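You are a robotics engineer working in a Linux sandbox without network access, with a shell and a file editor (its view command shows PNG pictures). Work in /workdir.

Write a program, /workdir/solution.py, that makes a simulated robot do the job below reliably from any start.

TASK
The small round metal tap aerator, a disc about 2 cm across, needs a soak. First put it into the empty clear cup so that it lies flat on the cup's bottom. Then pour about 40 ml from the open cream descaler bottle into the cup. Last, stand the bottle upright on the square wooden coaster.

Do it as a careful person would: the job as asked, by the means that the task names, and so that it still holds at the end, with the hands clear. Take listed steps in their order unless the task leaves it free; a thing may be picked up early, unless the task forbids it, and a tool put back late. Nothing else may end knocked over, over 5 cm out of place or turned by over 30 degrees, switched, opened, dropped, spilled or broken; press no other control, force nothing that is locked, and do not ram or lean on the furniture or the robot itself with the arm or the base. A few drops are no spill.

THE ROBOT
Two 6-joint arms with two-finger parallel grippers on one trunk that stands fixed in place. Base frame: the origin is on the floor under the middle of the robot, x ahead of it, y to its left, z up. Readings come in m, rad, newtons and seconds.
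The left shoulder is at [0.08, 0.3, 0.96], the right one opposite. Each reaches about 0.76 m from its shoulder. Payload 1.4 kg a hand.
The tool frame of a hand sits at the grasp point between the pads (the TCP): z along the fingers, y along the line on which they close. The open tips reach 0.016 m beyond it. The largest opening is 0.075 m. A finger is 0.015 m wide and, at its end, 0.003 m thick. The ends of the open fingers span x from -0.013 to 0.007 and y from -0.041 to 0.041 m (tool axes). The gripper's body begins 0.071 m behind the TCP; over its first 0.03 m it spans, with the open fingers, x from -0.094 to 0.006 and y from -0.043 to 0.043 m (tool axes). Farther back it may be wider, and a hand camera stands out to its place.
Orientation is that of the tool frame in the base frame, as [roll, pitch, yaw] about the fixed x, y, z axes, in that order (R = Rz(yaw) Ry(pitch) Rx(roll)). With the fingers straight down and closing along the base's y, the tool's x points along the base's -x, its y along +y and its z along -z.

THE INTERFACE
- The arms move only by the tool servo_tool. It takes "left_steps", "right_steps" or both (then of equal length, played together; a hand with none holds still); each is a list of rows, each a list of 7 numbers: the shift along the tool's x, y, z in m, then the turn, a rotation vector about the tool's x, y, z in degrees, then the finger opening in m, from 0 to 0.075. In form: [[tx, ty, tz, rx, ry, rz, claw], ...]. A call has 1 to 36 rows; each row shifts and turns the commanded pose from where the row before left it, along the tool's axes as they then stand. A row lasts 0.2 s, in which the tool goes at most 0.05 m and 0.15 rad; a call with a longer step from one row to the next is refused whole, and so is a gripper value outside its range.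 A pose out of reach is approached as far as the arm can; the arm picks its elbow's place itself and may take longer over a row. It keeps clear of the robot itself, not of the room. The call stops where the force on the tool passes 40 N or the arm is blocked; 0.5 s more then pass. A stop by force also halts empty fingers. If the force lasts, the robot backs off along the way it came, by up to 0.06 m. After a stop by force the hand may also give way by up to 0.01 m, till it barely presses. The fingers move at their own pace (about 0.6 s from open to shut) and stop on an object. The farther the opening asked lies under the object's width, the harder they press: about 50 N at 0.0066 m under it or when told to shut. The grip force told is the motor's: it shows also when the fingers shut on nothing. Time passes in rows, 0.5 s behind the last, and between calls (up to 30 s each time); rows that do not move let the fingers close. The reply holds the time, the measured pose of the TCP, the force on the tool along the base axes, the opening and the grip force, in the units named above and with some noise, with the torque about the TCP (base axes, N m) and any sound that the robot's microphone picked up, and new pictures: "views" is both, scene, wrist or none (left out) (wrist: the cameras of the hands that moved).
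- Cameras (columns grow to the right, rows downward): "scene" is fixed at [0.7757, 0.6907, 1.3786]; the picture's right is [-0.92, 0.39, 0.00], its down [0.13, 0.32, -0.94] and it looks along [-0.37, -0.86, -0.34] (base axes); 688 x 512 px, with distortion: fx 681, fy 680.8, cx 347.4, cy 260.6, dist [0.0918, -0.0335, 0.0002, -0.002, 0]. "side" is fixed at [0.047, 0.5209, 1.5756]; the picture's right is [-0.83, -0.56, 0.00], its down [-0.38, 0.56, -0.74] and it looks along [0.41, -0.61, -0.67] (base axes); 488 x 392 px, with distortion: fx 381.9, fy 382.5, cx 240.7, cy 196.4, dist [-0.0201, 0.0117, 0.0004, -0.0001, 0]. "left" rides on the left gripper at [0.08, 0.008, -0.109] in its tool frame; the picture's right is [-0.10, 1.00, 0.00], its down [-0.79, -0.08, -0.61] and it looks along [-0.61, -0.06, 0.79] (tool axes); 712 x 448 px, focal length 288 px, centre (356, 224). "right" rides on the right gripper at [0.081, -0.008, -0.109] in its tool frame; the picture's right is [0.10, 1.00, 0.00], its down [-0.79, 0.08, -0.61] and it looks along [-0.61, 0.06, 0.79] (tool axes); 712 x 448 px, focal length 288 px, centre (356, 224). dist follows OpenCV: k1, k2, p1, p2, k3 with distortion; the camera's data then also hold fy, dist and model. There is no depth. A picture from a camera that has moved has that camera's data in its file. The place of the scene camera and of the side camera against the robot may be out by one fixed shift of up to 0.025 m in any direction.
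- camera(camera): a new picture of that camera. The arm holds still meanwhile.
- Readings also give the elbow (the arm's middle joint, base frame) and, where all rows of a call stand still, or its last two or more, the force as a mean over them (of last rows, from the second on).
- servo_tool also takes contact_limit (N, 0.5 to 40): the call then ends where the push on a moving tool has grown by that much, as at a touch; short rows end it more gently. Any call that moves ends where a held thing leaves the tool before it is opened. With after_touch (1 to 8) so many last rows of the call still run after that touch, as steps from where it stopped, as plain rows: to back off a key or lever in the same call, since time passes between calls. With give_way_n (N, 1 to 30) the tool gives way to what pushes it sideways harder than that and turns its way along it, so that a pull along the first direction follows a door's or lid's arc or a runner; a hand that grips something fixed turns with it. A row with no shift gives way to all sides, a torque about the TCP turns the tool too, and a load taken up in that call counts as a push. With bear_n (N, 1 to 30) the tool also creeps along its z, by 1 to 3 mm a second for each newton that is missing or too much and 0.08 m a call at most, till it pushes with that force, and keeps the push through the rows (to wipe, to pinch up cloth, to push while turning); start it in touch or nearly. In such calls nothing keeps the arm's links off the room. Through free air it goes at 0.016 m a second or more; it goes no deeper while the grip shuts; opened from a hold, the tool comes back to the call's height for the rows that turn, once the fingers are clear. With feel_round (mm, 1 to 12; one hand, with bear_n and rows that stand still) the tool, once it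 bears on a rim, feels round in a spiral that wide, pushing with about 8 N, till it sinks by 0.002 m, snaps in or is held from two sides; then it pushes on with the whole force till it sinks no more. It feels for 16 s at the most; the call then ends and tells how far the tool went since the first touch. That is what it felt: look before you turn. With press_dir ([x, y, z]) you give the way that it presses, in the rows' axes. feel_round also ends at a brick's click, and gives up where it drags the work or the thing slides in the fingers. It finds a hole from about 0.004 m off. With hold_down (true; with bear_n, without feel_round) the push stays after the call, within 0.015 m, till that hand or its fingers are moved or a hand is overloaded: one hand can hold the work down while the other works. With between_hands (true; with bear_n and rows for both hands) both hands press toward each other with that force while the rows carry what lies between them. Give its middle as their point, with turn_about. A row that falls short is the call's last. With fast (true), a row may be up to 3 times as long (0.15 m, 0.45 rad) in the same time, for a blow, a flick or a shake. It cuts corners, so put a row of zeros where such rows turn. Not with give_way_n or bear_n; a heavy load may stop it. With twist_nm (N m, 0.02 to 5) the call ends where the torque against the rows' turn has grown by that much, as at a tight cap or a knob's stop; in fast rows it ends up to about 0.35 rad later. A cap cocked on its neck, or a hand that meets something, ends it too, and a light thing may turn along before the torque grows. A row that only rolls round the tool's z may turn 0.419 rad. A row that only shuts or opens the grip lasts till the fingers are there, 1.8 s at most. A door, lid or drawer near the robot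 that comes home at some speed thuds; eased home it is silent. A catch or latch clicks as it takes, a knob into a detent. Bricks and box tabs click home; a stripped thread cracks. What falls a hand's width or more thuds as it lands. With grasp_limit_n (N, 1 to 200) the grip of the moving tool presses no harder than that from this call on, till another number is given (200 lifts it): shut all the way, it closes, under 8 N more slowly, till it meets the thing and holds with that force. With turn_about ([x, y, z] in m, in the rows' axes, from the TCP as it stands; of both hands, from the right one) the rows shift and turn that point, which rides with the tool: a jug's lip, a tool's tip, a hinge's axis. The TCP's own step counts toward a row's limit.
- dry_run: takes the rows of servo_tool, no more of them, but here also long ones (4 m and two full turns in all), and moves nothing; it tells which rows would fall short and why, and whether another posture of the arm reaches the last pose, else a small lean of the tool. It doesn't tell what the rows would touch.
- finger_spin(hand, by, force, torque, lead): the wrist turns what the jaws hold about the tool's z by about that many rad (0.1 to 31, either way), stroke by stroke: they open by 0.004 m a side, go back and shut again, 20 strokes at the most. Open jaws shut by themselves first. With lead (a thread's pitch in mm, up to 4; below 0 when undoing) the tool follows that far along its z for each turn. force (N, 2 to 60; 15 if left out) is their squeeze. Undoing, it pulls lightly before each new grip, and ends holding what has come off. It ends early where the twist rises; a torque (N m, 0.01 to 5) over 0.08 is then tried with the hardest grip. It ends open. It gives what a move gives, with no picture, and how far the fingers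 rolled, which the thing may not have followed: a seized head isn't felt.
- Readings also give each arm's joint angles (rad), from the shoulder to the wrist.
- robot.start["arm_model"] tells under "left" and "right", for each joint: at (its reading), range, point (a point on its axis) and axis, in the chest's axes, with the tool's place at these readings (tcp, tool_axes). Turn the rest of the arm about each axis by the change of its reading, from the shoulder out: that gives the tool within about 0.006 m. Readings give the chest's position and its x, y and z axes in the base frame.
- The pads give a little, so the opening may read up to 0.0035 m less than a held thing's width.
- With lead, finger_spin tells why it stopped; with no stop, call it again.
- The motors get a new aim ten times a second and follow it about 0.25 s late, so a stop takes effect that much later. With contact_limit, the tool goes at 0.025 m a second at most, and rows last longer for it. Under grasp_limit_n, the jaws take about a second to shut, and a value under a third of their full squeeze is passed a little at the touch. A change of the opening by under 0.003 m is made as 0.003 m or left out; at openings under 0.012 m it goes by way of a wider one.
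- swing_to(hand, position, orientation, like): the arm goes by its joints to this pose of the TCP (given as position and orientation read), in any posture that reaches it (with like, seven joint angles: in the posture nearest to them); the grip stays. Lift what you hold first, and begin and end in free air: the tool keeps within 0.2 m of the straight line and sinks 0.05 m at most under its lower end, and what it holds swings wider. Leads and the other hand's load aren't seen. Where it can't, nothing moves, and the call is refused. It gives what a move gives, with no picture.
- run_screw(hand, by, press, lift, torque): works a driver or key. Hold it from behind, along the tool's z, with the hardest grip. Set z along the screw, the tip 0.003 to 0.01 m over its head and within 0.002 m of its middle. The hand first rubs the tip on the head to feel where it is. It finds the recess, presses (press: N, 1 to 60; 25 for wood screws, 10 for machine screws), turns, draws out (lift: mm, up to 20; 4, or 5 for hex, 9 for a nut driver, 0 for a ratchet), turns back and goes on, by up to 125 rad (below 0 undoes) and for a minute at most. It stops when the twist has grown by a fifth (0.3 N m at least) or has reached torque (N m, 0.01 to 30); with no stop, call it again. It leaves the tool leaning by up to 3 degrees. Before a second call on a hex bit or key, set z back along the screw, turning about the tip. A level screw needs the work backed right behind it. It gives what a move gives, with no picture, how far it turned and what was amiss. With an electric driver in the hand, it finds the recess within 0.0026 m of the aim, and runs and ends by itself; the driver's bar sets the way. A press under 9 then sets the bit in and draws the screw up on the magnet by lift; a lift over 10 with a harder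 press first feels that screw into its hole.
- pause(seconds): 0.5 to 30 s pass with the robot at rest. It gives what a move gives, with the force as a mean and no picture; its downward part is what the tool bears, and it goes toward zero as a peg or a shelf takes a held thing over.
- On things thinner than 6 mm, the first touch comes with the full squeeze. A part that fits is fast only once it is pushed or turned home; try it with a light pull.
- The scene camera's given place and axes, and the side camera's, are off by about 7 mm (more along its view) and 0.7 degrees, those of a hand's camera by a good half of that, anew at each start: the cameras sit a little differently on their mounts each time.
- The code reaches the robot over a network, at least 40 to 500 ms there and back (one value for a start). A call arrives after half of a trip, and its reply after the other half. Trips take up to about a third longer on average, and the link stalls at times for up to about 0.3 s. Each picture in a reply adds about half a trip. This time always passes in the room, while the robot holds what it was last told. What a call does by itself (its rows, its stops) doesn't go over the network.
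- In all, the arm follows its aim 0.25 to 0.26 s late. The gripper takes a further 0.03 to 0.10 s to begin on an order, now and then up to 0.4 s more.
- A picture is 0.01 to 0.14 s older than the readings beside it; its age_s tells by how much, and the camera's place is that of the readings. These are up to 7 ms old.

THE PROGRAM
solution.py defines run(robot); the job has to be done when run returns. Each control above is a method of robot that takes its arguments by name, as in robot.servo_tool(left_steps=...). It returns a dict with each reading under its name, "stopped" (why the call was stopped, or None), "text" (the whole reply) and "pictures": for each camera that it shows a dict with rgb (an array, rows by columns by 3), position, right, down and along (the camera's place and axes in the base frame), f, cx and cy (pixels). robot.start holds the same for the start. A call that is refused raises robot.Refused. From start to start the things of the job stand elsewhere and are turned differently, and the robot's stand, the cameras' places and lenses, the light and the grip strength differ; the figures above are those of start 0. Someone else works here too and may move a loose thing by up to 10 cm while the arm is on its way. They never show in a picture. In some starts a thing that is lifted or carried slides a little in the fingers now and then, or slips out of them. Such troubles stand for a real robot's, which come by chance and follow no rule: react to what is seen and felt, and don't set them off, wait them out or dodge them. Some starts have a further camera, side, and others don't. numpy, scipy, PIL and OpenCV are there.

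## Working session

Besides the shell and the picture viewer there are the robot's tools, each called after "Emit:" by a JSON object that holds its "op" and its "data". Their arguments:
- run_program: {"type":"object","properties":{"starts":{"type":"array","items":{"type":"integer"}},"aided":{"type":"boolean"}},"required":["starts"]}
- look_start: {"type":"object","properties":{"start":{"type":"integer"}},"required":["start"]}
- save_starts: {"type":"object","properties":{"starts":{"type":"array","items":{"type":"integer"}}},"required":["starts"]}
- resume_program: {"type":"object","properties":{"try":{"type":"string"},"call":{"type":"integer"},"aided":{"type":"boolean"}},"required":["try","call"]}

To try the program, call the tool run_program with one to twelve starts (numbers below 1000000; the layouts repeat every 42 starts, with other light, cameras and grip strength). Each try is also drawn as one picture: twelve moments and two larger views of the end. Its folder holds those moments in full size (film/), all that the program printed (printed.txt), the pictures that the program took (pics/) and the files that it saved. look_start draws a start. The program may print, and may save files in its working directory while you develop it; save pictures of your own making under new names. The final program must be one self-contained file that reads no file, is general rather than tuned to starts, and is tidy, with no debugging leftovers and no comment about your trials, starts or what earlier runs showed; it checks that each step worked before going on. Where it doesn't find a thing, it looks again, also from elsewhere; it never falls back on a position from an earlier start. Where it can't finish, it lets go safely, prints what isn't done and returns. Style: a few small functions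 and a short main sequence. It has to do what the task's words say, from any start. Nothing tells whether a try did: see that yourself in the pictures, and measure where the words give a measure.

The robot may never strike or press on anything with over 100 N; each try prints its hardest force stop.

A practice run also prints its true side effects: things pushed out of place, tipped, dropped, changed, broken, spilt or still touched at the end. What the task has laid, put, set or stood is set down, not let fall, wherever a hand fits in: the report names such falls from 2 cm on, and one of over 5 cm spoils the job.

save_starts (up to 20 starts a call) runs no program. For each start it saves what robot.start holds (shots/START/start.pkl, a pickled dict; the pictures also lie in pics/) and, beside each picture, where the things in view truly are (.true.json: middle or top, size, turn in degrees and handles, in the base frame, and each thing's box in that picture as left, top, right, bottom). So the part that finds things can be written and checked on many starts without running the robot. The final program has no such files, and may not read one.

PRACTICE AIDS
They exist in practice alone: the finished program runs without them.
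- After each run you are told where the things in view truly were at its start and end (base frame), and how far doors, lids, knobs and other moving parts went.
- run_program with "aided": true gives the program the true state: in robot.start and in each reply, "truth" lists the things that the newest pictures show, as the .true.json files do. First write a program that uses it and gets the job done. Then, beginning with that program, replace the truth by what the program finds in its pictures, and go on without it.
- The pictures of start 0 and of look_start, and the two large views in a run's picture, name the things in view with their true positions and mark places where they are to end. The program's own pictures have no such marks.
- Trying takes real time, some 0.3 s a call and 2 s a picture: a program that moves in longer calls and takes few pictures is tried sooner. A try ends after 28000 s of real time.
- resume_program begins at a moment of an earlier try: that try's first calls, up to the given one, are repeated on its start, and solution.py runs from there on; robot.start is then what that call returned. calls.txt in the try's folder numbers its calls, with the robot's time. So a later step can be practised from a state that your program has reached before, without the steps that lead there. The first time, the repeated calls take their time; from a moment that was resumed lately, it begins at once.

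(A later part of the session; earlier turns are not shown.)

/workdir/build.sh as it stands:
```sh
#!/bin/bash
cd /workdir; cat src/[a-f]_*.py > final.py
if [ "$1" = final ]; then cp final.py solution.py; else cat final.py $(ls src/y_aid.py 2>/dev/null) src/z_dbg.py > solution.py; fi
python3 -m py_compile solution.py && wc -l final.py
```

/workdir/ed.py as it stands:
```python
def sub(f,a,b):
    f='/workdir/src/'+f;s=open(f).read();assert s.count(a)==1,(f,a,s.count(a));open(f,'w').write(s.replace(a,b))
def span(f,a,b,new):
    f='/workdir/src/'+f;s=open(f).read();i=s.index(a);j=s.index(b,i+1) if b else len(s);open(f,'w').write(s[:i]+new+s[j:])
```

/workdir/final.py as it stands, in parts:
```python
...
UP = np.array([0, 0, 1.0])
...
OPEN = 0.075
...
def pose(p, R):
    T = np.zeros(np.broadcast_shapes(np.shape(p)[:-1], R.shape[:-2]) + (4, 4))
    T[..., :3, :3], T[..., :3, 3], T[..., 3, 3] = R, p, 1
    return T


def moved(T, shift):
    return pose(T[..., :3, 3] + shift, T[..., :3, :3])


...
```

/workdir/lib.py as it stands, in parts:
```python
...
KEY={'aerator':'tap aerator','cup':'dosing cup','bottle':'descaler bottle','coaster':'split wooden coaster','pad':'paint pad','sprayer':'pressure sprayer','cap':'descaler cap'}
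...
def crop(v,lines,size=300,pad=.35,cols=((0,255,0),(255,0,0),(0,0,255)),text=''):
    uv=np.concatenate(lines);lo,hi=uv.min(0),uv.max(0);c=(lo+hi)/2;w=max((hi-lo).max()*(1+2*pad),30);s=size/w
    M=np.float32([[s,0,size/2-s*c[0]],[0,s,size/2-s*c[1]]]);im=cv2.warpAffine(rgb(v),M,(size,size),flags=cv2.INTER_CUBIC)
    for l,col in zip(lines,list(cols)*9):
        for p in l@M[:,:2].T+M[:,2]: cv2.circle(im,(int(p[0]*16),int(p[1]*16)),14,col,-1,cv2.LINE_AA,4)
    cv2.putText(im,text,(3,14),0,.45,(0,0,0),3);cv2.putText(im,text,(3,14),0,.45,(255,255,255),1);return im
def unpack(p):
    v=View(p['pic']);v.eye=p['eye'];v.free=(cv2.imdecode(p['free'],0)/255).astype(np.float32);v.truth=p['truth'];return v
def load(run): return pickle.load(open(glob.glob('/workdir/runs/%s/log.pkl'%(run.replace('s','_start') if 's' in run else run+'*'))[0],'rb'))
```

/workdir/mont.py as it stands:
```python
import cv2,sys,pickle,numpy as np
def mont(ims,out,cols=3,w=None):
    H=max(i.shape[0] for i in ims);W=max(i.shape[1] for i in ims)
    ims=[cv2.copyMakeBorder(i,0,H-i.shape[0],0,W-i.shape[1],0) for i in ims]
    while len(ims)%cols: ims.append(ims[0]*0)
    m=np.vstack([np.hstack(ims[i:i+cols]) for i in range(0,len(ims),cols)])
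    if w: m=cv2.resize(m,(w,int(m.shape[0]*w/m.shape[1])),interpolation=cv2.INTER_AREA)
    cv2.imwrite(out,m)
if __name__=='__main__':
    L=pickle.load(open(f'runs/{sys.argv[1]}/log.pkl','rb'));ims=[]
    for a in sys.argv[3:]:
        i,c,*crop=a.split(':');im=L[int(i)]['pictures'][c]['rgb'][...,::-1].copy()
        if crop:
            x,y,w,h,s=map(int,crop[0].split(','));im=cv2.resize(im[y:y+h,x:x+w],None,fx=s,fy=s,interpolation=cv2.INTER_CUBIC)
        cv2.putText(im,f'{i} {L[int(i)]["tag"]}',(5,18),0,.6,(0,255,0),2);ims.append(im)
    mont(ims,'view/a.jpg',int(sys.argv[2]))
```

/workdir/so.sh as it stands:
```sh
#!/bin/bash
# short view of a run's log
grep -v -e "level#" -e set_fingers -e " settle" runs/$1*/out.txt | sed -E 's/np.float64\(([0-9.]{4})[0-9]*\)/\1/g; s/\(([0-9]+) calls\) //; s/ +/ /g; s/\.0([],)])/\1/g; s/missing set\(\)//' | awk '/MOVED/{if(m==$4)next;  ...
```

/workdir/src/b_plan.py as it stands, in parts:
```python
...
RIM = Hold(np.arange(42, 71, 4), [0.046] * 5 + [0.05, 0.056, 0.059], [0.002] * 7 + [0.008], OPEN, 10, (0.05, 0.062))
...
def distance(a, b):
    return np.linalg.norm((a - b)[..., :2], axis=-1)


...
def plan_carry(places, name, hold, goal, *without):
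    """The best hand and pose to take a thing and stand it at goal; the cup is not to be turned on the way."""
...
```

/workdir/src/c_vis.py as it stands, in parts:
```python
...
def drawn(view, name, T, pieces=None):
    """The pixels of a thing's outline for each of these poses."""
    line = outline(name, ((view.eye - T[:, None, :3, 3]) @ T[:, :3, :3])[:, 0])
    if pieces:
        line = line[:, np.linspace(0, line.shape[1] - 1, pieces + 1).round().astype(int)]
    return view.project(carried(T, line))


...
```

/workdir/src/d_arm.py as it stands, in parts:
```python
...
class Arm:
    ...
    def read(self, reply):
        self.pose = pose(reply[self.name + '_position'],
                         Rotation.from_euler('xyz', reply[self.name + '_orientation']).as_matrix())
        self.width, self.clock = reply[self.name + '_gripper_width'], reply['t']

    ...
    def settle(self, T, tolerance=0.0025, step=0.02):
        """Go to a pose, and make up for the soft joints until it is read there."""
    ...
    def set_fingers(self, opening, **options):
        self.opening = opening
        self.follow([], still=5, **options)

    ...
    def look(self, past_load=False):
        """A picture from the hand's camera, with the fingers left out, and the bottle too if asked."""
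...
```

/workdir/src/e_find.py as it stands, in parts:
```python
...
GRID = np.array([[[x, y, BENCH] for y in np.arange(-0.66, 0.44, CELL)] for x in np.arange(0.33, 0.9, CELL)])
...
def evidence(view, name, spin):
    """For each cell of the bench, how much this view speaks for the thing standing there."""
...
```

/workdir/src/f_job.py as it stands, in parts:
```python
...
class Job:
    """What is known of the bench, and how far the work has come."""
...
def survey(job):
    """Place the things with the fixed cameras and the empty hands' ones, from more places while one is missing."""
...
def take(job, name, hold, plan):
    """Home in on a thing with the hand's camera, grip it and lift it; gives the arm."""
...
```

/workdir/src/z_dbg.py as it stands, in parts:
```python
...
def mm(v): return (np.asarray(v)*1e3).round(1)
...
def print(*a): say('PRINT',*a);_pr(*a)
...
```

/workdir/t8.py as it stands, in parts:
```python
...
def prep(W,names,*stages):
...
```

```bash
cd /workdir; cat t61.py; cat lib.py; ./so.sh 051_start23 200 | grep -v -e camera_offset -e front_edge -e "fit#.* aerator" -e plan_watched | awk '$1>305' | cut -c1-150 | head -70
```

```text
from lib import *
L=load(sys.argv[1]);ims=[]
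for i in map(int,sys.argv[2:]):
    e=L[i];v=unpack(e['view']);im=rgb(v)
    for T,col in((e['guess'],(255,0,0)),(e['T'],(0,255,0))):
        for p in drawn(v,e['name'],T[None])[0]: cv2.circle(im,(int(p[0]),int(p[1])),2,col,-1)
    im[v.free<.5]//=2
    ims.append(cv2.putText(im[::-1,::-1].copy(),'#%d %.2f'%(i,e['c']),(3,20),0,.7,(255,0,0),2))
mont(ims,'view/a.jpg',2)
exec(''.join(open(f'/workdir/src/{n}.py').read() for n in('a_geo','b_plan','c_vis','e_find')))
import pickle,sys,time,glob,os
from mont import mont
np.set_printoptions(suppress=True,precision=4,linewidth=200)
KEY={'aerator':'tap aerator','cup':'dosing cup','bottle':'descaler bottle','coaster':'split wooden coaster','pad':'paint pad','sprayer':'pressure sprayer','cap':'descaler cap'}
def TT(r,h): return pose(np.array(r[h+'_position']),Rotation.from_euler('xyz',r[h+'_orientation']).as_matrix())
def rgb(v): return np.clip(np.exp(v.light)-20+.5,0,255).astype(np.uint8)[...,::-1].copy()
def crop(v,lines,size=300,pad=.35,cols=((0,255,0),(255,0,0),(0,0,255)),text=''):
    uv=np.concatenate(lines);lo,hi=uv.min(0),uv.max(0);c=(lo+hi)/2;w=max((hi-lo).max()*(1+2*pad),30);s=size/w
    M=np.float32([[s,0,size/2-s*c[0]],[0,s,size/2-s*c[1]]]);im=cv2.warpAffine(rgb(v),M,(size,size),flags=cv2.INTER_CUBIC)
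    for l,col in zip(lines,list(cols)*9):
        for p in l@M[:,:2].T+M[:,2]: cv2.circle(im,(int(p[0]*16),int(p[1]*16)),14,col,-1,cv2.LINE_AA,4)
    cv2.putText(im,text,(3,14),0,.45,(0,0,0),3);cv2.putText(im,text,(3,14),0,.45,(255,255,255),1);return im
def unpack(p):
    v=View(p['pic']);v.eye=p['eye'];v.free=(cv2.imdecode(p['free'],0)/255).astype(np.float32);v.truth=p['truth'];return v
def load(run): return pickle.load(open(glob.glob('/workdir/runs/%s/log.pkl'%(run.replace('s','_start') if 's' in run else run+'*'))[0],'rb'))
307 718.2 survey#59 {'cup': (2, -11), 'cap': (15, -10), 'pad': (0, -28), 'pad end': (0.48, 0.293), 'coaster': (-4, -3), 'bottle': (2, -2), 'sprayer': 
308 724.2 travel right to [ 0.44 -0.16 1.1 ] 19/30 err [-1. -0.8 5.9]
310 727.1 survey#60 {'cup': (2, -11), 'cap': (15, -10), 'pad': (-5, -28), 'pad end': (0.475, 0.293), 'coaster': (1, -3), 'bottle': (2, -2), 'sprayer':
310 727.1 survey#61 {} missing {'aerator'}
310 727.1 PRINT Taking a fresh look, since the aerator is not to be seen
311 731.3 travel left to [0.3 0.33 1.14] -20/43 err [-1.1 -1.3 6.3]
313 734.5 travel right to [ 0.3 -0.33 1.14] 20/43 err [ 0.7 -1.4 6.5]
326 747.3 survey#62 {'cap': (5, -10), 'cup': (2, -16), 'bottle': (7, -7), 'coaster': (-4, -3), 'pad': (0, -38), 'pad end': (0.48, 0.283), 'sprayer': (
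327 767.2 travel left to [0.3 0.2 1.08] -5/21 err [0.6 0.7 3.8]
329 769.2 survey#63 {'cap': (15, -10), 'cup': (2, -16), 'pad': (0, -33), 'pad end': (0.48, 0.288), 'bottle': (7, -7), 'coaster': (-4, -3), 'sprayer': 
330 774.5 travel right to [ 0.3 -0.2 1.08] 5/21 err [-3.2 0.4 5.9]
332 776.6 survey#64 {'cup': (2, -11), 'cap': (15, -10), 'pad': (-5, -33), 'pad end': (0.475, 0.288), 'coaster': (-4, -3), 'bottle': (7, -7), 'sprayer'
333 782.5 travel left to [0.44 0.16 1.1 ] -19/30 err [2. 1.6 5.1]
335 785.2 survey#65 {'cup': (2, -11), 'cap': (15, -10), 'pad': (0, -33), 'pad end': (0.48, 0.288), 'coaster': (-4, -3), 'bottle': (7, -7), 'sprayer': 
336 791.3 travel right to [ 0.44 -0.16 1.1 ] 19/30 err [ 0.9 -2.3 8.7]
338 794.1 survey#66 {'cup': (2, -11), 'cap': (15, -10), 'pad': (-5, -33), 'pad end': (0.475, 0.288), 'coaster': (-4, -3), 'bottle': (2, -2), 'sprayer'
338 794.1 survey#67 {} missing {'aerator'}
338 794.1 PRINT Taking a fresh look, since the aerator is not to be seen
339 798.2 travel left to [0.3 0.33 1.14] -20/43 err [0.9 2.3 5. ]
341 801.4 travel right to [ 0.3 -0.33 1.14] 20/43 err [ 0. -1. 5.8]
354 814.4 survey#68 {'cap': (-5, -5), 'cup': (2, -16), 'bottle': (2, -7), 'coaster': (-4, -3), 'pad': (0, -38), 'pad end': (0.48, 0.283), 'sprayer': (
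355 834.4 travel left to [0.3 0.2 1.08] -5/21 err [-1. 0.9 2.2]
357 836.6 survey#69 {'cap': (15, -10), 'cup': (2, -16), 'bottle': (2, -7), 'pad': (0, -33), 'pad end': (0.48, 0.288), 'coaster': (-4, -3), 'sprayer': 
358 842.0 travel right to [ 0.3 -0.2 1.08] 5/21 err [-1. -0.8 4.1]
360 844.1 survey#70 {'cup': (2, -11), 'cap': (15, -10), 'pad': (0, -28), 'pad end': (0.48, 0.293), 'bottle': (2, -2), 'coaster': (-4, -3), 'sprayer': 
361 850.2 travel left to [0.44 0.16 1.1 ] -19/30 err [1. 3.1 7.1]
363 853.0 survey#71 {'cup': (2, -11), 'cap': (15, -10), 'pad': (0, -33), 'pad end': (0.48, 0.288), 'bottle': (2, -2), 'coaster': (-4, -3), 'sprayer': 
364 858.9 travel right to [ 0.44 -0.16 1.1 ] 19/30 err [-1.3 0.4 7.3]
366 861.9 survey#72 {'cup': (2, -11), 'pad': (0, -28), 'pad end': (0.48, 0.293), 'cap': (15, -10), 'bottle': (2, -2), 'coaster': (-4, -3), 'sprayer': 
366 861.9 survey#73 {} missing {'aerator'}
366 861.9 PRINT Taking a fresh look, since the aerator is not to be seen
367 865.9 travel left to [0.3 0.33 1.14] -20/43 err [ 2.9 -1.6 8.4]
369 869.0 travel right to [ 0.3 -0.33 1.14] 20/43 err [-0.3 -1.1 6. ]
382 882.1 survey#74 {'cap': (5, -10), 'cup': (2, -11), 'bottle': (2, -2), 'coaster': (-4, -3), 'pad': (0, -38), 'pad end': (0.48, 0.283), 'sprayer': (
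383 901.2 travel left to [0.3 0.2 1.08] -5/21 err [-1.1 -1.3 4.6]
385 903.3 survey#75 {'cap': (15, -10), 'cup': (2, -11), 'pad': (0, -33), 'pad end': (0.48, 0.288), 'bottle': (2, -2), 'coaster': (-4, -3), 'sprayer': 
386 908.4 travel right to [ 0.3 -0.2 1.08] 5/21 err [-3.5 0.4 6.9]
388 910.5 survey#76 {'cup': (2, -11), 'cap': (15, -10), 'pad': (-5, -33), 'pad end': (0.475, 0.288), 'coaster': (-4, -3), 'bottle': (-3, -2), 'sprayer
389 916.7 travel left to [0.44 0.16 1.1 ] -19/30 err [-0.2 2. 7.4]
391 919.5 survey#77 {'cup': (2, -11), 'cap': (15, -10), 'pad': (0, -33), 'pad end': (0.48, 0.288), 'coaster': (-4, -3), 'bottle': (-3, -2), 'sprayer':
392 925.3 travel right to [ 0.44 -0.16 1.1 ] 19/30 err [ 1.5 -2.1 7.3]
394 928.2 survey#78 {'cup': (2, -11), 'pad': (-5, -28), 'pad end': (0.475, 0.293), 'cap': (15, -10), 'coaster': (-4, -3), 'bottle': (2, -2), 'sprayer'
394 928.2 survey#79 {'aerator': (17, -11)} 
396 937.5 travel right to [ 0.563 -0.01 0.983] 56/48 err [ 1.2 -4.4 9.8]
398 937.5 fit#80 cup 1.58 moved [-4.5 -6.2 -3.2] lean [-0.2 -0.1] vs truth [-2.7 -6.4 2.8] tilt 0
398 937.5 aerator_in 1.68 upright 0.03 true tilt 90
399 944.4 travel right to [ 0.3 -0.33 1.14] 20/43 err [ 1.1 -0.9 3.9]
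400 946.6 prepare risk 0.00 side 1 take None put [0.51 0.07 0.952] -27/27
402 956.6 travel left to [0.48 0.085 1.006] -27/27 err [ 1.2 -0.4 7.5]
403 956.6 fit#88 cup 1.50 moved [ 2.5 -3.1 4. ] lean [-1. 2.2] vs truth [-0.2 -9.6 10. ] tilt 0
407 961.1 fit#89 cup 1.49 moved [-0.1 1.1 -1. ] lean [-1.1 2.6] vs truth [-0.3 -8.4 9. ] tilt 0
408 961.1 aerator_in 1.33 upright 0.04 true tilt 90
422 978.9 touch_down left err [ 3.6 -1.6 -3.2] bias [ -5.3 1.8 -14.8]
423 980.2 MOVED aerator [0.509, 0.076, 0.915] [0.5, 0.081, 0.914] 90
423 980.2 MOVED cup [0.513, 0.076, 0.93] [0.508, 0.076, 0.93] 0
424 981.3 MOVED aerator [0.5, 0.081, 0.914] [0.502, 0.086, 0.914] 90
424 981.3 MOVED cup [0.508, 0.076, 0.93] [0.511, 0.081, 0.93] 0
428 992.9 travel left to [0.567 0.149 0.983] -61/48 err [ 0.7 -0.3 8.4]
430 992.9 fit#97 cup 1.53 moved [-2.8 16.6 6.9] lean [-0.5 2.8] vs truth [-0.1 -1.8 12.9] tilt 0
430 992.9 aerator_in 1.02 upright 1.00 true tilt 90
431 998.8 travel left to [0.3 0.33 1.14] -20/43 err [ 2.5 -1.6 3. ]
432 1000.9 prepare risk 0.56 side -1 take [ 0.693 -0.126 0.96 ] 15/62 put None
434 1009.2 MOVED sprayer [0.58, -0.336, 1.006] [0.584, -0.333, 1.006] 0
434 1009.2 travel right to [ 0.618 -0.146 1.01 ] 15/48 err [-1.6 -0. 9.8]
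437 1009.2 glance#105 {'cup': (10, -16), 'bottle': (-3, -12), 'coaster': (-4, -8)} 
438 1009.2 fit#106 bottle 2.85 moved [-7.9 2.8 -5.7] lean [-0.3 1. ] vs truth [-0.9 -4.2 0.3] tilt 0
442 1021.9 fit#107 bottle 2.95 moved [ 1.6 1.3 -0.5] lean [-1.5 0.5] vs truth [ 0.6 -2.9 -0.2] tilt 0
446 1029.8 take bottle grip [58.1 0. 30.6]
447 1029.8 fit#108 held bottle 3.01 moved [-0.7 -2.8 0. ] lean [3.4 1.9] 
447 1029.8 check_grip grip [58.8 -2.5 29.4] [ 1.2 -27.9]
```

```bash
cd /workdir; grep -e "true tilt" -e "MOVED aer" -e let_go runs/051_start23/out.txt | tail -3 | cut -c1-200; cat > t71.py <<'E'
import re,glob,sys,numpy as np
for f in sorted(glob.glob('runs/0[45]*/out.txt')):
    L=open(f).read().split('\n');prep=None;grip=None;last=None;lean=None
    for i,l in enumerate(L):
        if ' prepare ' in l and 'put [' in l and 'take [' in l: prep=re.findall(r'(-?\d+)/(\d+)',l)
        if ' take ' in l and 'aerator grip' in l: grip=l.split('grip')[1];j=i
        m=re.search(r'MOVED aerator (\[.*?\]) (\[.*?\]) (\d+)',l)
        if m and prep and grip and eval(m[1])[2]>.925 and eval(m[2])[2]<.92 and 'let_go' in L[i+1]+L[i+2]:
            a,b=np.array(eval(m[1])),np.array(eval(m[2]));lg=L[i+1] if 'let_go' in L[i+1] else L[i+2];c=np.array(eval(lg[lg.index('{'):])['cup'][0])
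            y=np.radians(int(prep[1][0]));R=np.array([[np.cos(y),np.sin(y),0],[-np.sin(y),np.cos(y),0],[0,0,1]])
            w=[x.split('->')[1] for x in L[j-3:j] if 'set_fingers' in x]
            print(f[5:16],'take',prep[0][1],'put',prep[1][1],'grip',grip,w,'rel',(R@(a-c+[0,0,.03])*1e3).round(),'end',(R@(b-c+[0,0,.03])*1e3).round(),m[3])
E
python3 t71.py | sed -E 's/ +/ /g'
```

```text
424 981.3 MOVED aerator [0.5, 0.081, 0.914] [0.502, 0.086, 0.914] 90
430 992.9 aerator_in (0 calls) 1.02 upright 1.00 true tilt 90
519 1148.1 let_go (1 calls) {'aerator': ([0.501, 0.091, 0.914], 90, -38.0), 'cup': ([0.51, 0.086, 0.93], 0, 27.0), 'bottle': ([0.565, -0.109, 0.977], 0, 170.0)}
044_start0/ take 30 put 32 grip [ 2.3 0. 14.2] [' 0.0204'] rel [13. 0. 38.] end [10. 0. 10.] 0
044_start9/ take 32 put 32 grip [ 3.6 0. 15.1] [' 0.0209'] rel [11. 0. 49.] end [11. 0. 10.] 0
045_start0/ take 30 put 32 grip [ 2.8 0. 14.4] [' 0.0204'] rel [12. 2. 41.] end [ 7. 6. 10.] 0
045_start12 take 35 put 32 grip [ 3.4 0. 14.7] [' 0.0200'] rel [15. 0. 38.] end [-9. 2. 10.] 0
045_start19 take 37 put 32 grip [ 5.7 0. 14.8] [' 0.0208'] rel [12. -0. 45.] end [-10. -3. 10.] 0
045_start2/ take 29 put 32 grip [ 0.6 0. 16.6] [' 0.0205'] rel [12. 1. 41.] end [10. 1. 10.] 2
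045_start20 take 40 put 32 grip [ 4.8 0. 15.5] [' 0.0200'] rel [11. -0. 44.] end [ 5. 4. 10.] 180
045_start21 take 32 put 32 grip [ 3. 0. 15.] [' 0.0209'] rel [11. 0. 42.] end [ 9. 1. 10.] 0
045_start24 take 32 put 32 grip [ 5. 0. 15.3] [' 0.0204'] rel [12. 1. 43.] end [ 0. -1. 10.] 0
045_start25 take 27 put 29 grip [ 1.4 0. 13. ] [' 0.0203'] rel [13. -1. 36.] end [11. -0. 10.] 1
045_start28 take 32 put 32 grip [ 2.4 0. 15.3] [' 0.0202'] rel [ 9. 1. 43.] end [ 9. 1. 10.] 0
045_start6/ take 30 put 32 grip [ 1.5 0. 14.6] [' 0.0205'] rel [ 5. -1. 47.] end [ 8. -2. 10.] 0
045_start8/ take 29 put 32 grip [ 1.1 0. 16.4] [' 0.0211'] rel [12. -0. 35.] end [10. 1. 10.] 1
048_start1/ take 27 put 29 grip [ 4.8 0. 12.6] [' 0.0203'] rel [ 9. -2. 43.] end [ 9. -2. 10.] 0
048_start13 take 20 put 22 grip [ 3.8 0. 10.9] [' 0.0208'] rel [ 9. -1. 33.] end [10. -1. 10.] 0
048_start14 take 35 put 32 grip [ 7.4 0. 12.7] [' 0.0202'] rel [ 6. 0. 37.] end [ 8. -0. 10.] 0
048_start15 take 29 put 32 grip [ 7.5 0. 11.8] [' 0.0208'] rel [ 6. -1. 47.] end [ 6. -1. 10.] 0
048_start16 take 32 put 32 grip [ 5.8 0. 16. ] [' 0.0211'] rel [ 9. -1. 34.] end [10. -2. 10.] 0
048_start17 take 30 put 32 grip [ 4.9 0. 11.4] [' 0.0203'] rel [11. -0. 41.] end [11. -0. 9.] 1
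048_start18 take 29 put 32 grip [ 3.8 0. 13.2] [' 0.0202'] rel [10. 1. 34.] end [-5. 3. 10.] 0
048_start19 take 29 put 32 grip [ 6.1 0. 12.1] [' 0.0208'] rel [ 7. -1. 42.] end [10. -2. 10.] 0
048_start22 take 25 put 27 grip [ 4.1 0. 14.5] [' 0.0211'] rel [ 4. -1. 42.] end [ 4. -2. 10.] 1
048_start3/ take 37 put 32 grip [ 6.2 0. 12.2] [' 0.0200'] rel [ 5. 2. 37.] end [ 5. 1. 10.] 0
048_start4/ take 40 put 32 grip [ 4.3 0. 15.1] [' 0.0209'] rel [ 7. 2. 45.] end [ 7. 2. 10.] 0
048_start5/ take 29 put 30 grip [ 2.7 0. 12.2] [' 0.0202'] rel [ 9. 1. 40.] end [ 9. 1. 10.] 0
051_start23 take 32 put 32 grip [ 5. 0. 12.7] [' 0.0203'] rel [10. -0. 45.] end [-4. -0. 14.] 90
051_start27 take 32 put 32 grip [ 6.7 0. 11. ] [' 0.0207'] rel [ 6. 0. 44.] end [ 7. 2. 10.] 0
051_start29 take 29 put 32 grip [ 8.7 0. 12.2] [' 0.0207'] rel [ 7. 2. 47.] end [11. 0. 10.] 0
051_start31 take 32 put 32 grip [ 3.5 0. 15.1] [' 0.0202'] rel [12. 1. 42.] end [ 7. 7. 10.] 0
051_start46 take 37 put 32 grip [ 5.4 0. 13.6] [' 0.0208'] rel [10. 2. 45.] end [11. 2. 10.] 0
051_start49 take 37 put 32 grip [ 7.2 0. 13.1] [' 0.0199'] rel [ 9. -0. 39.] end [ 5. 0. 10.] 0
051_start51 take 32 put 32 grip [ 3.8 0. 11.7] [' 0.0208'] rel [11. 0. 37.] end [ 1. 2. 10.] 0
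051_start52 take 40 put 32 grip [ 6.4 0. 12.2] [' 0.0211'] rel [ 6. -0. 48.] end [12. -2. 14.] 90
051_start53 take 25 put 27 grip [ 2.9 0. 10.2] [' 0.0202'] rel [ 8. -0. 29.] end [ 8. -1. 10.] 0
051_start62 take 37 put 32 grip [ 6.4 0. 12.3] [' 0.0200'] rel [12. 2. 43.] end [ 9. 1. 10.] 0
```

```bash
cd /workdir; python3 t61.py 051s30 8 9 14 19
```

```text
(no output)
```

View /workdir/view/a.jpg

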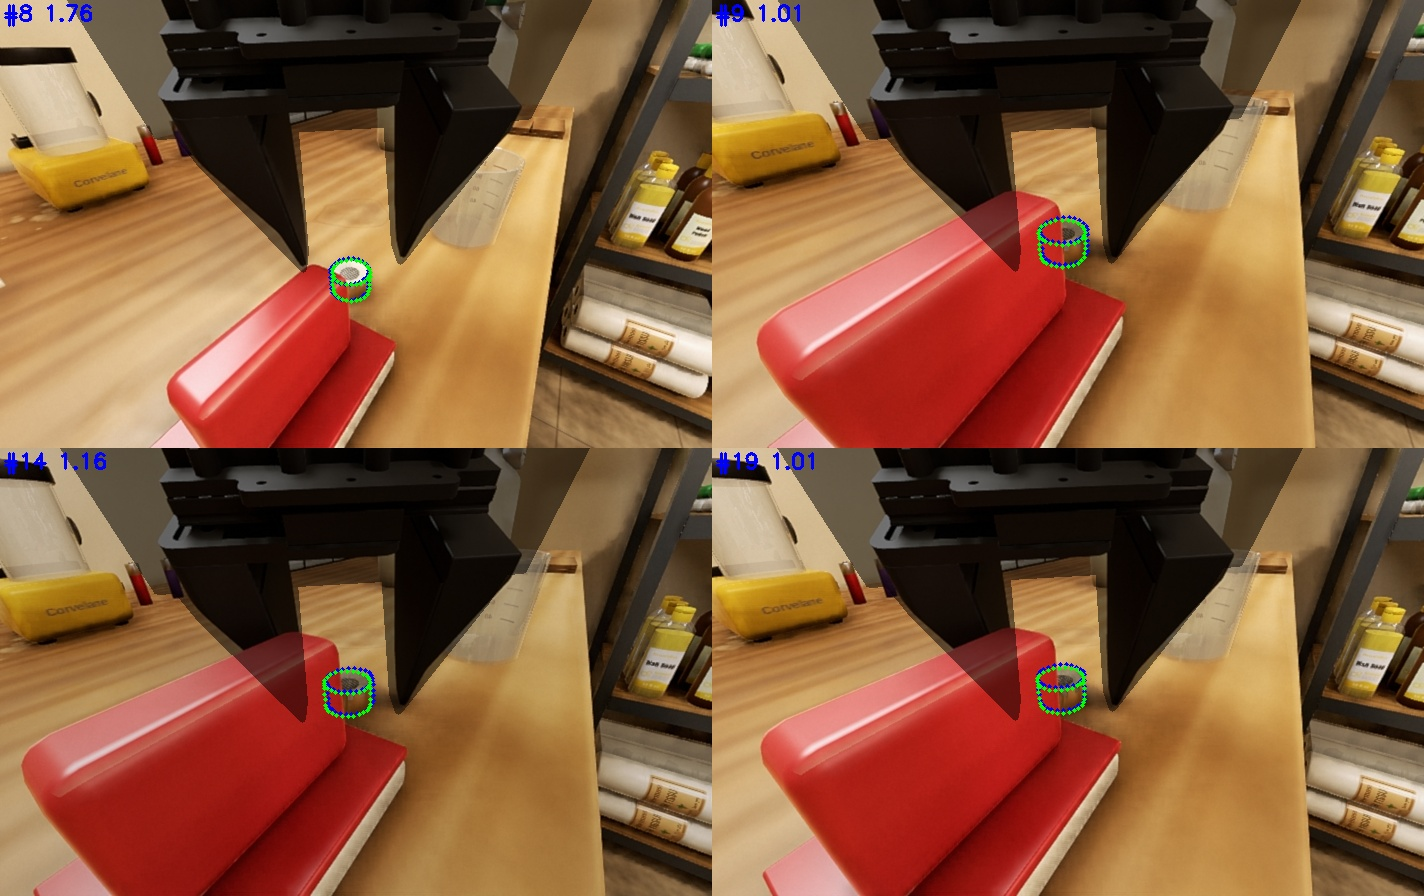

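```bash
cd /workdir; cat t67.py; grep -n "aerator_in" runs/051*/out.txt | sed -E 's/ +/ /g; s/runs\/051_start//; s/out.txt:[0-9]+://; s/aerator_in \(0 calls\)//' | grep -v "^52" ; cat > t72.py <<'E'
from lib import *
ims=[]
for a in sys.argv[1:]:
    r,idx=a.split(':');L=load(r)
    for i in map(int,idx.split(',')):
        e=L[i];v=unpack(e['view']);l=drawn(v,'cup',e['T'][None])[0]
        ims.append(crop(v,[l[[0,12,24,30,36]]],400,.15,text='')[::-1,::-1].copy())
mont(ims,'view/a.jpg',4)
E
python3 t72.py 051s23:31,40,48,80,89,97 051s52:12,167
```

```text
from lib import *
ims=[]
for run in sys.argv[1:]:
  L=load(run)
  for i,e in enumerate(L):
    if e.get('name')=='aerator' and e['reach']==(.02,.02,.005):
        v=unpack(e['view']);cup=e['guess']@pose(-CUP_FLOOR*UP,np.eye(3));T,c=aerator_in(v,cup);F,cf=fit(v,'aerator',e['guess'],e['reach']);d=drawn(v,'cup',cup[None])[0]
        ims.append(cv2.putText(crop(v,[drawn(v,'aerator',T[None])[0][::2],d[::3]],size=260,pad=.1)[::-1,::-1].copy(),'#%d %.2f flat %.2f d %.2f'%(i,c,cf,np.linalg.norm(v.eye-cup[:3,3])),(3,14),0,.5,(255,0,0),2))
        if c<1.6: ims.append(cv2.resize(rgb(v)[::-1,::-1],(413,260))[:,76:336].copy())
mont(ims,'view/a.jpg',6)
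23/251 603.1  1.03 upright -0.06 true tilt 90
23/261 626.1  1.45 upright 0.05 true tilt 90
23/280 654.3  0.93 upright -0.03 true tilt 90
23/398 937.5  1.68 upright 0.03 true tilt 90
23/408 961.1  1.33 upright 0.04 true tilt 90
23/430 992.9  1.02 upright 1.00 true tilt 90
26/ 53 100.7  2.97 upright 1.00 true tilt 0
27/ 62 119.0  2.04 upright 1.00 true tilt 0
29/ 92 166.8  2.79 upright 1.00 true tilt 0
29/126 240.7  2.84 upright 1.00 true tilt 0
31/138 284.7  2.83 upright 1.00 true tilt 0
31/176 363.6  2.23 upright 1.00 true tilt 0
46/ 57 105.3  2.26 upright 1.00 true tilt 0
49/ 53 101.1  3.01 upright 1.00 true tilt 0
51/129 272.2  3.01 upright 1.00 true tilt 0
51/169 346.7  3.12 upright 1.00 true tilt 0
53/ 55 93.0  2.90 upright 1.00 true tilt 0
62/128 259.3  3.02 upright 1.00 true tilt 0
62/168 335.5  3.01 upright 1.00 true tilt 0
```

View /workdir/view/a.jpg

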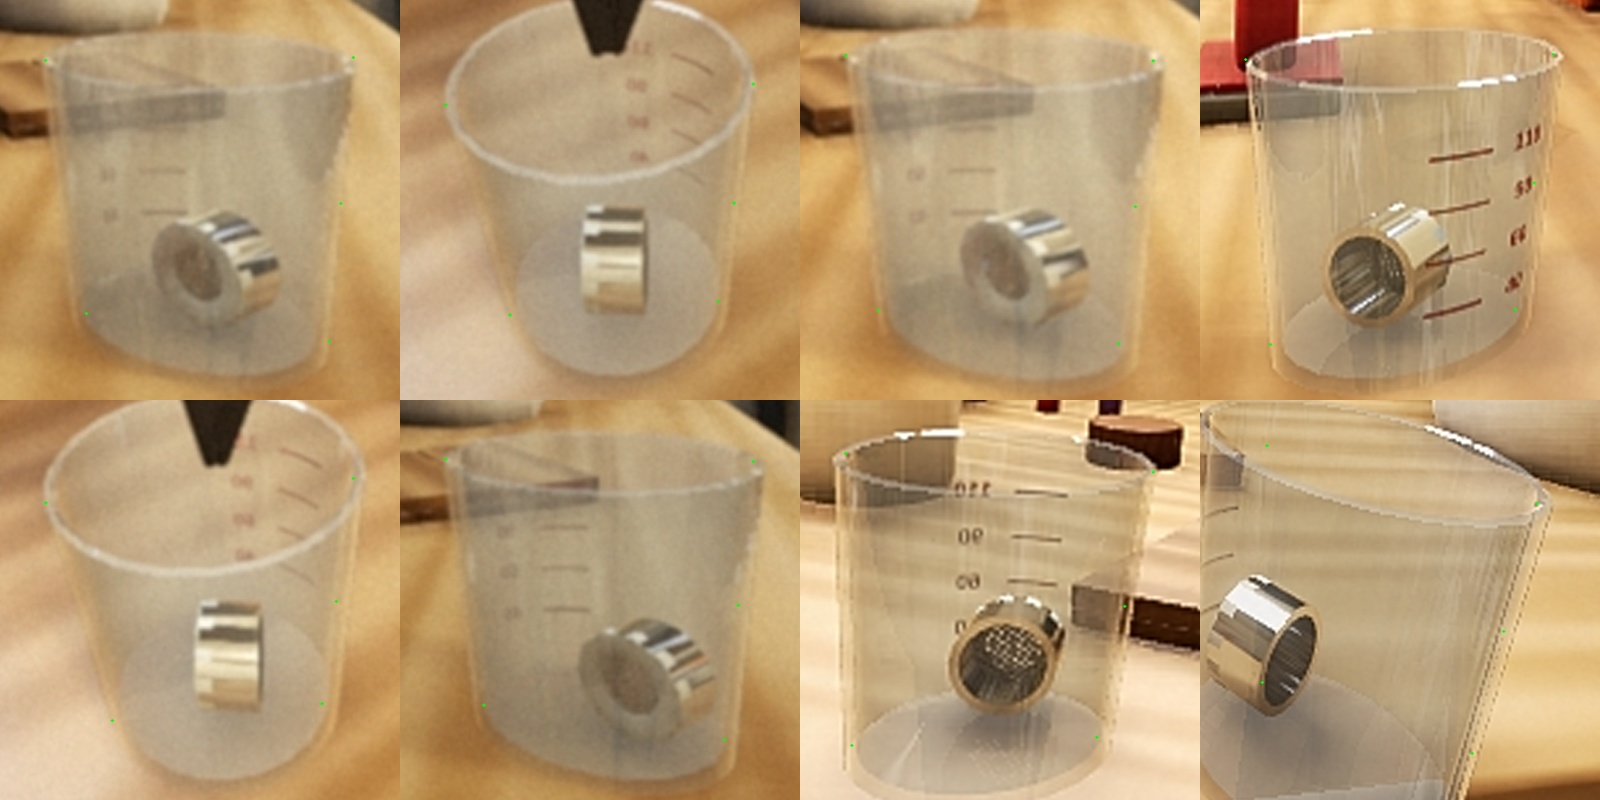

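```bash
cd /workdir; sed -n 84,92p runs/051_start52/calls.txt | cut -c1-150; cat > src/y_aid.py <<'E'

def shake(arm, way, size, count, rest=0, spin=np.zeros(3)):
    R = arm.command[:3, :3]
    one = np.r_[size * way @ R, spin @ R]
    rows = [one / 2] + [[0]*6] * rest
    for i in range(count):
        rows += [one * (-1) ** (i + 1)] + [[0]*6] * rest
    rows += [one / 2 * (-1) ** (count + 1)]
    r = arm.robot.servo_tool(**{arm.name + '_steps': [[*map(float, x), arm.opening] for x in rows]}, fast=True)
    arm.read(r)
    r = arm.robot.camera(camera=arm.name)
    a, c = TRUTH['aerator'], TRUTH['cup']
    print('shake', way.round(1), size, count, rest, spin, '->', mm(np.subtract(a['centre'], c['centre'])), a['tilt'], a['yaw'], 'cup', c['centre'], c['tilt'], c['yaw'], r.get('stopped'))
    return abs(a['tilt'] - 90) > 60


def run(robot):
    robot.start['pictures'] = {'scene': None}
    job = Job(robot)
    job.delivered = True
    survey(job)
    plan = plan_carry(job.places, 'cup', RIM, job.places['cup'])
    arm = take(job, 'cup', RIM, plan)
    arm.settle(moved(arm.pose, 0.03 * UP), 0.008)
    arm.look()
    print('held at call', STATE['n'], TRUTH['aerator'])
    side = arm.pose[:3, 1]; ahead = np.cross(side, UP)
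    for size in (0.03, 0.05, 0.07, 0.1):
        for way in (side, ahead):
            if shake(arm, way, size, 7): return
E
./build.sh
```

```text
84 180.1 s servo_tool
85 185.7 s servo_tool
86 185.9 s camera
87 186.3 s camera
88 190.7 s servo_tool
89 192.8 s servo_tool
90 199.1 s servo_tool
91 203.8 s servo_tool
92 204.1 s camera
1283 final.py
```

Emit:
{"op": "resume_program", "data": {"try": "051_start52", "call": 88, "aided": true}}

```text
start 52: the program ran to its end; ended at 234 s after 19 calls; force stops 0; side effects: dose cup was pushed out of place; picture: runs/052_start52/film.png
truly, at the start (base frame, m): tap aerator middle [0.542, 0.067, 0.906], turned 163.0 degrees; dosing cup middle [0.603, -0.024, 0.93], turned 119.0 degrees; descaler bottle middle [0.738, 0.03, 0.965], turned 163.0 degrees; split wooden coaster middle [0.681, -0.152, 0.906], turned 86.0 degrees; paint pad middle [0.58, 0.226, 0.927], turned -90.0 degrees; touch-up paint tray middle [0.58, 0.46, 0.91], turned -90.0 degrees; pressure sprayer middle [0.68, -0.395, 1.006], turned -90.0 degrees; right tool drawer middle [0.686, -0.23, 0.761], slid to 0.0 (shut 0.0, open 0.336); left tool drawer middle [0.686, 0.43, 0.761], slid to 0.0 (shut 0.0, open 0.336); sprayer vent key middle [0.726, -0.394, 1.056], slid to -0.0 (shut 0.0, open 0.003); glue gun switch middle [0.772, 0.362, 0.935], turned to -0.0 degrees (shut 0.0, open 40.0); trimmer battery middle [0.63, 0.6, 0.932], turned -90.0 degrees; sprayer thumb trigger middle [0.68, -0.456, 1.105], slid to -0.0 (shut 0.0, open 0.003); sprayer pump handle middle [0.68, -0.394, 1.141], slid to -0.0 (shut 0.0, open 0.09); glue gun middle [0.819, 0.35, 0.915], turned -90.0 degrees; soap bar middle [0.269, -0.686, 0.973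], turned 179.0 degrees
truly, at the end (base frame, m): tap aerator middle [0.585, -0.117, 0.914], turned 109.0 degrees; dosing cup middle [0.573, -0.119, 0.93], turned 120.0 degrees; descaler bottle middle [0.738, 0.03, 0.965], turned 163.0 degrees; split wooden coaster middle [0.681, -0.152, 0.906], turned 86.0 degrees; pressure sprayer middle [0.68, -0.395, 1.006], turned -90.0 degrees; sprayer pump handle middle [0.68, -0.394, 1.141], slid to -0.0 (shut 0.0, open 0.09); sprayer vent key middle [0.726, -0.394, 1.056], slid to -0.0 (shut 0.0, open 0.003); right tool drawer middle [0.686, -0.23, 0.761], slid to 0.0 (shut 0.0, open 0.336); sprayer thumb trigger middle [0.68, -0.456, 1.105], slid to -0.0 (shut 0.0, open 0.003); descaler cap middle [0.85, -0.03, 0.91], turned 0.0 degrees; paint pad middle [0.58, 0.226, 0.927], turned -90.0 degrees; touch-up paint tray middle [0.58, 0.46, 0.91], turned -90.0 degrees
truly, parts that move: right tool drawer slides from 0 (shut) to 336 (open) mm: 0 at the start, 0 to 0 on the way, 0 at the end; left tool drawer slides from 0 (shut) to 336 (open) mm: 0 at the start, 0 to 0 on the way, 0 at the end; sprayer vent key slides from 0 (shut) to 3 (open) mm: -0 at the start, -0 to -0 on the way, -0 at the end; glue gun switch turns from 0 (shut) to 40 (open) degrees: -0 at the start, -0 to -0 on the way, -0 at the end; sprayer thumb trigger slides from 0 (shut) to 3 (open) mm: -0 at the start, -0 to -0 on the way, -0 at the end; sprayer pump handle slides from 0 (shut) to 90 (open) mm: -0 at the start, -0 to -0 on the way, -0 at the end; lantern switch turns from 0 (shut) to 40 (open) degrees: 0 at the start, 0 to 0 on the way, 0 at the end; glue gun trigger slides from 0 (shut) to 14 (open) mm: -0 at the start, -0 to -0 on the way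, -0 at the end
<run_path>.Setback: the cup is not where it was
```

```bash
cd /workdir; ./so.sh 052 220; python3 t61.py 052 1; ./so.sh 051_start52 220 | grep -e survey -e "fit.* cup" | tail -8
```

```text
 5 196.3 camera_offset (array([-2.2, 0.9, -6. ]), 2.68)
 10 202.5 camera_offset (array([-3.9, -8.3, -0.6]), 0.36)
 11 202.5 survey#0 {'coaster': (19, -13), 'pad': (25, -14), 'pad end': (0.605, 0.248), 'bottle': (32, -5), 'sprayer': (0, -5), 'cap': (0.855, -0.035)} missing {'cup'}
 12 217.7 travel left to [0.3 0.2 1.08] -5/21 err [-0.2 -0.5 4.9]
 14 219.8 survey#1 {'coaster': (19, -13), 'pad': (20, -19), 'pad end': (0.6, 0.243), 'bottle': (32, -5), 'cup': (37, -36), 'sprayer': (0, -5), 'cap': (0.855, -0.035)} 
 14 219.8 front_edge 0.518
 16 228.2 travel right to [ 0.533 -0.175 1.01 ] 14/48 err [-3.2 -1.3 8. ]
 18 228.2 glance#2 {'coaster': (19, -28), 'bottle': (12, -25), 'cup': (32, -31)} 
 19 228.2 fit#3 cup 0.60 moved [ 5. -2.9 17.3] lean [1.7 3. ] vs truth [ 42. -38.9 23.3] tilt 0
 19 228.2 Traceback (most recent call last):
 File "solution.py", line 1390, in run
 try: _run(Spy(robot))
 ~~~~^^^^^^^^^^^^
 File "solution.py", line 1306, in run
 arm = take(job, 'cup', RIM, plan)
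 File "solution.py", line 1358, in g
 n=STATE['n'];r=f(*a,**k);say(name,'(%d calls)'%(STATE['n']-n),fmt(r,*a,**k));return r
 ~^^^^^^^^
 File "solution.py", line 987, in take
 foot = sight(job, arm, name)[:3, 3]
 ~~~~~^^^^^^^^^^^^^^^^
 File "solution.py", line 937, in sight
 raise Setback(f'the {name} is not where it was')
<run_path>.Setback: the cup is not where it was

508 1048.4 survey#184 {'coaster': (14, -8), 'pad': (20, -14), 'pad end': (0.6, 0.248), 'bottle': (12, -5), 'sprayer': (-5, -15), 'cap': (10, -5), 'cup': (24, -22)} 
512 1062.2 fit#185 cup 0.85 moved [ -6.3 23.9 -13.6] lean [-4. 2.4] vs truth [ 22.7 -18.1 -7.6] tilt 0
530 1090.0 survey#186 {'coaster': (14, -8), 'pad': (20, -14), 'pad end': (0.6, 0.248), 'bottle': (22, -10), 'sprayer': (-5, -15), 'cap': (15, -5)} missing {'cup'}
533 1109.8 survey#187 {'coaster': (14, -8), 'pad': (20, -14), 'pad end': (0.6, 0.248), 'bottle': (22, -10), 'sprayer': (-5, -15), 'cap': (15, -5), 'cup': (29, -42)} 
537 1123.0 fit#188 cup 0.69 moved [ -3.8 20.2 -17. ] lean [-0.8 -1.5] vs truth [ 25.2 -21.8 -11. ] tilt 0
555 1149.8 survey#189 {'coaster': (14, -8), 'pad': (20, -14), 'pad end': (0.6, 0.248), 'bottle': (17, -5), 'cap': (15, -5), 'sprayer': (0, -15)} missing {'cup'}
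558 1169.1 survey#190 {'pad': (20, -14), 'pad end': (0.6, 0.248), 'coaster': (14, -8), 'bottle': (17, -5), 'cap': (15, -5), 'sprayer': (0, -15), 'cup': (34, -42)} 
562 1182.2 fit#191 cup 0.81 moved [ -2.6 21.6 -15.7] lean [-4.2 0. ] vs truth [ 26.4 -20.4 -9.7] tilt 0Traceback (most recent call last):
  File "/workdir/t61.py", line 4, in <module>
    e=L[i];v=unpack(e['view']);im=rgb(v)
                    ~^^^^^^^^
KeyError: 'view'
```

View /workdir/view/a.jpg

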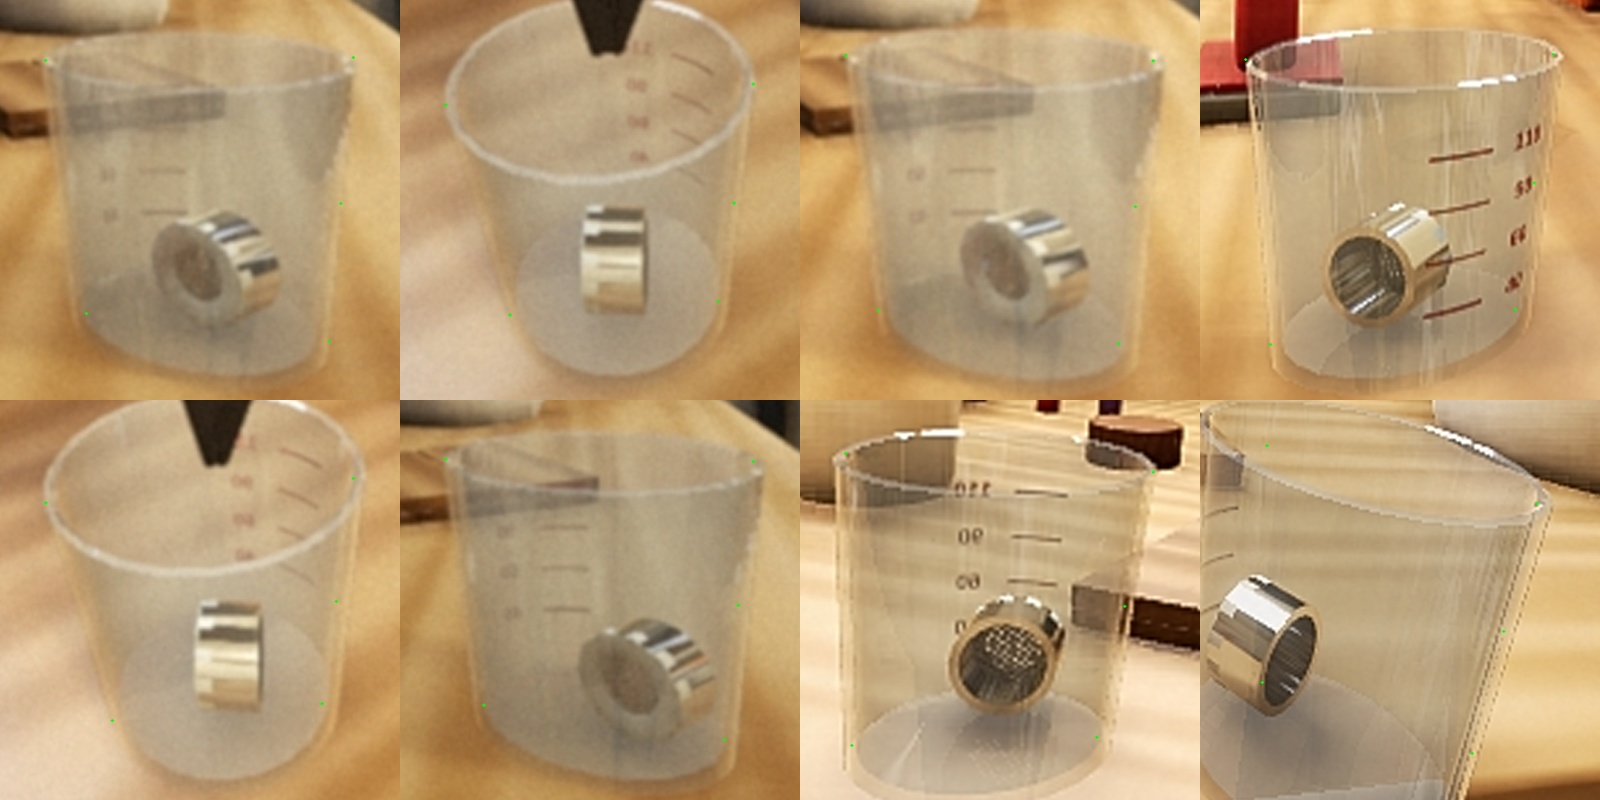

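```bash
cd /workdir; cat > t73.py <<'E'
from lib import *
L=load(sys.argv[1]);e=L[int(sys.argv[2])];name=sys.argv[3];t=e['truth'][KEY.get(name) if KEY.get(name) in e['truth'] else name];f=np.r_[t['centre'][:2],.9];ims=[]
for p in e['views']:
    v=unpack(p);s=evidence(v,name,0);near=distance(GRID,f)<.09;i=np.unravel_index((s*near).argmax(),s.shape)
    print(v.eye.round(2),'best near',s[i].round(1),((GRID[i]-f)*1e3).round()[:2],'global',s.max().round(1))
    ims.append(crop(v,[drawn(v,name,pose(f,np.eye(3))[None])[0][::2],drawn(v,name,pose(GRID[i],np.eye(3))[None])[0][::2]],350,.9,text='%.1f'%s[i]))
mont(ims,'view/a.jpg',4)
E
python3 t73.py 051s52 166 cup
```

```text
[0.37 0.12 1.37] best near 0.0 [-181. -512.] global 0.0
[0.2  0.28 1.21] best near 4.8 [ 34. -42.] global 4.8
[ 0.37 -0.12  1.37] best near 2.6 [ 4. 13.] global 2.6
[ 0.21 -0.28  1.21] best near 0.0 [-181. -512.] global 0.0
[ 0.91 -0.66  1.38] best near 0.0 [-181. -512.] global 0.0
[0.92 0.59 1.48] best near 0.0 [-181. -512.] global 3.2
[0.18 0.22 1.16] best near 4.0 [ 29. -37.] global 4.0
```

View /workdir/view/a.jpg

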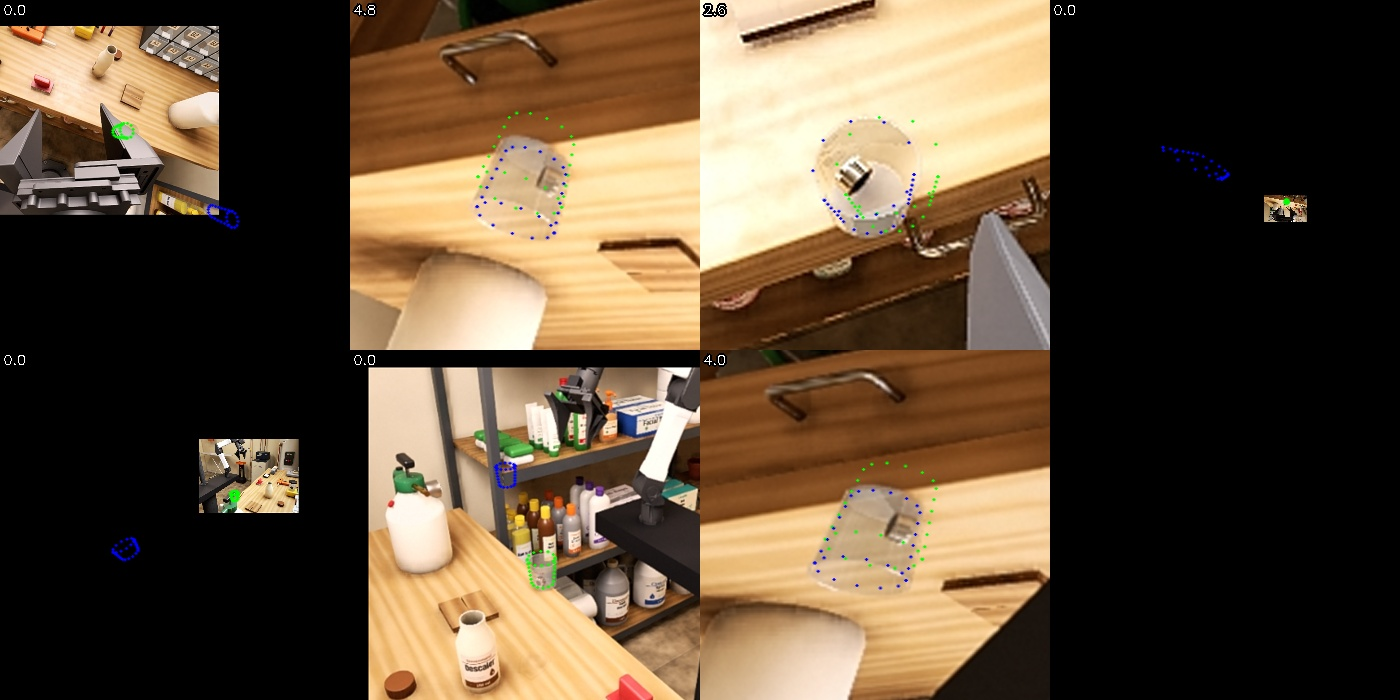

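```bash
cd /workdir; python3 - <<'E'
from ed import *
sub('y_aid.py',"""    survey(job)
""","""    job.arms[-1].set_fingers(OPEN)
    job.arms[-1].camera_offset=np.array([0.1, 1.1, -3.9])/1e3
    job.places={'cup':np.array([.573,-.119,.9]),'bottle':np.array([.738,.03,.9]),'coaster':np.array([.681,-.152,.9]),'sprayer':np.array([.68,-.395,.9])}
    job.alarms=3
""")
E
./build.sh
```

```text
1283 final.py
```

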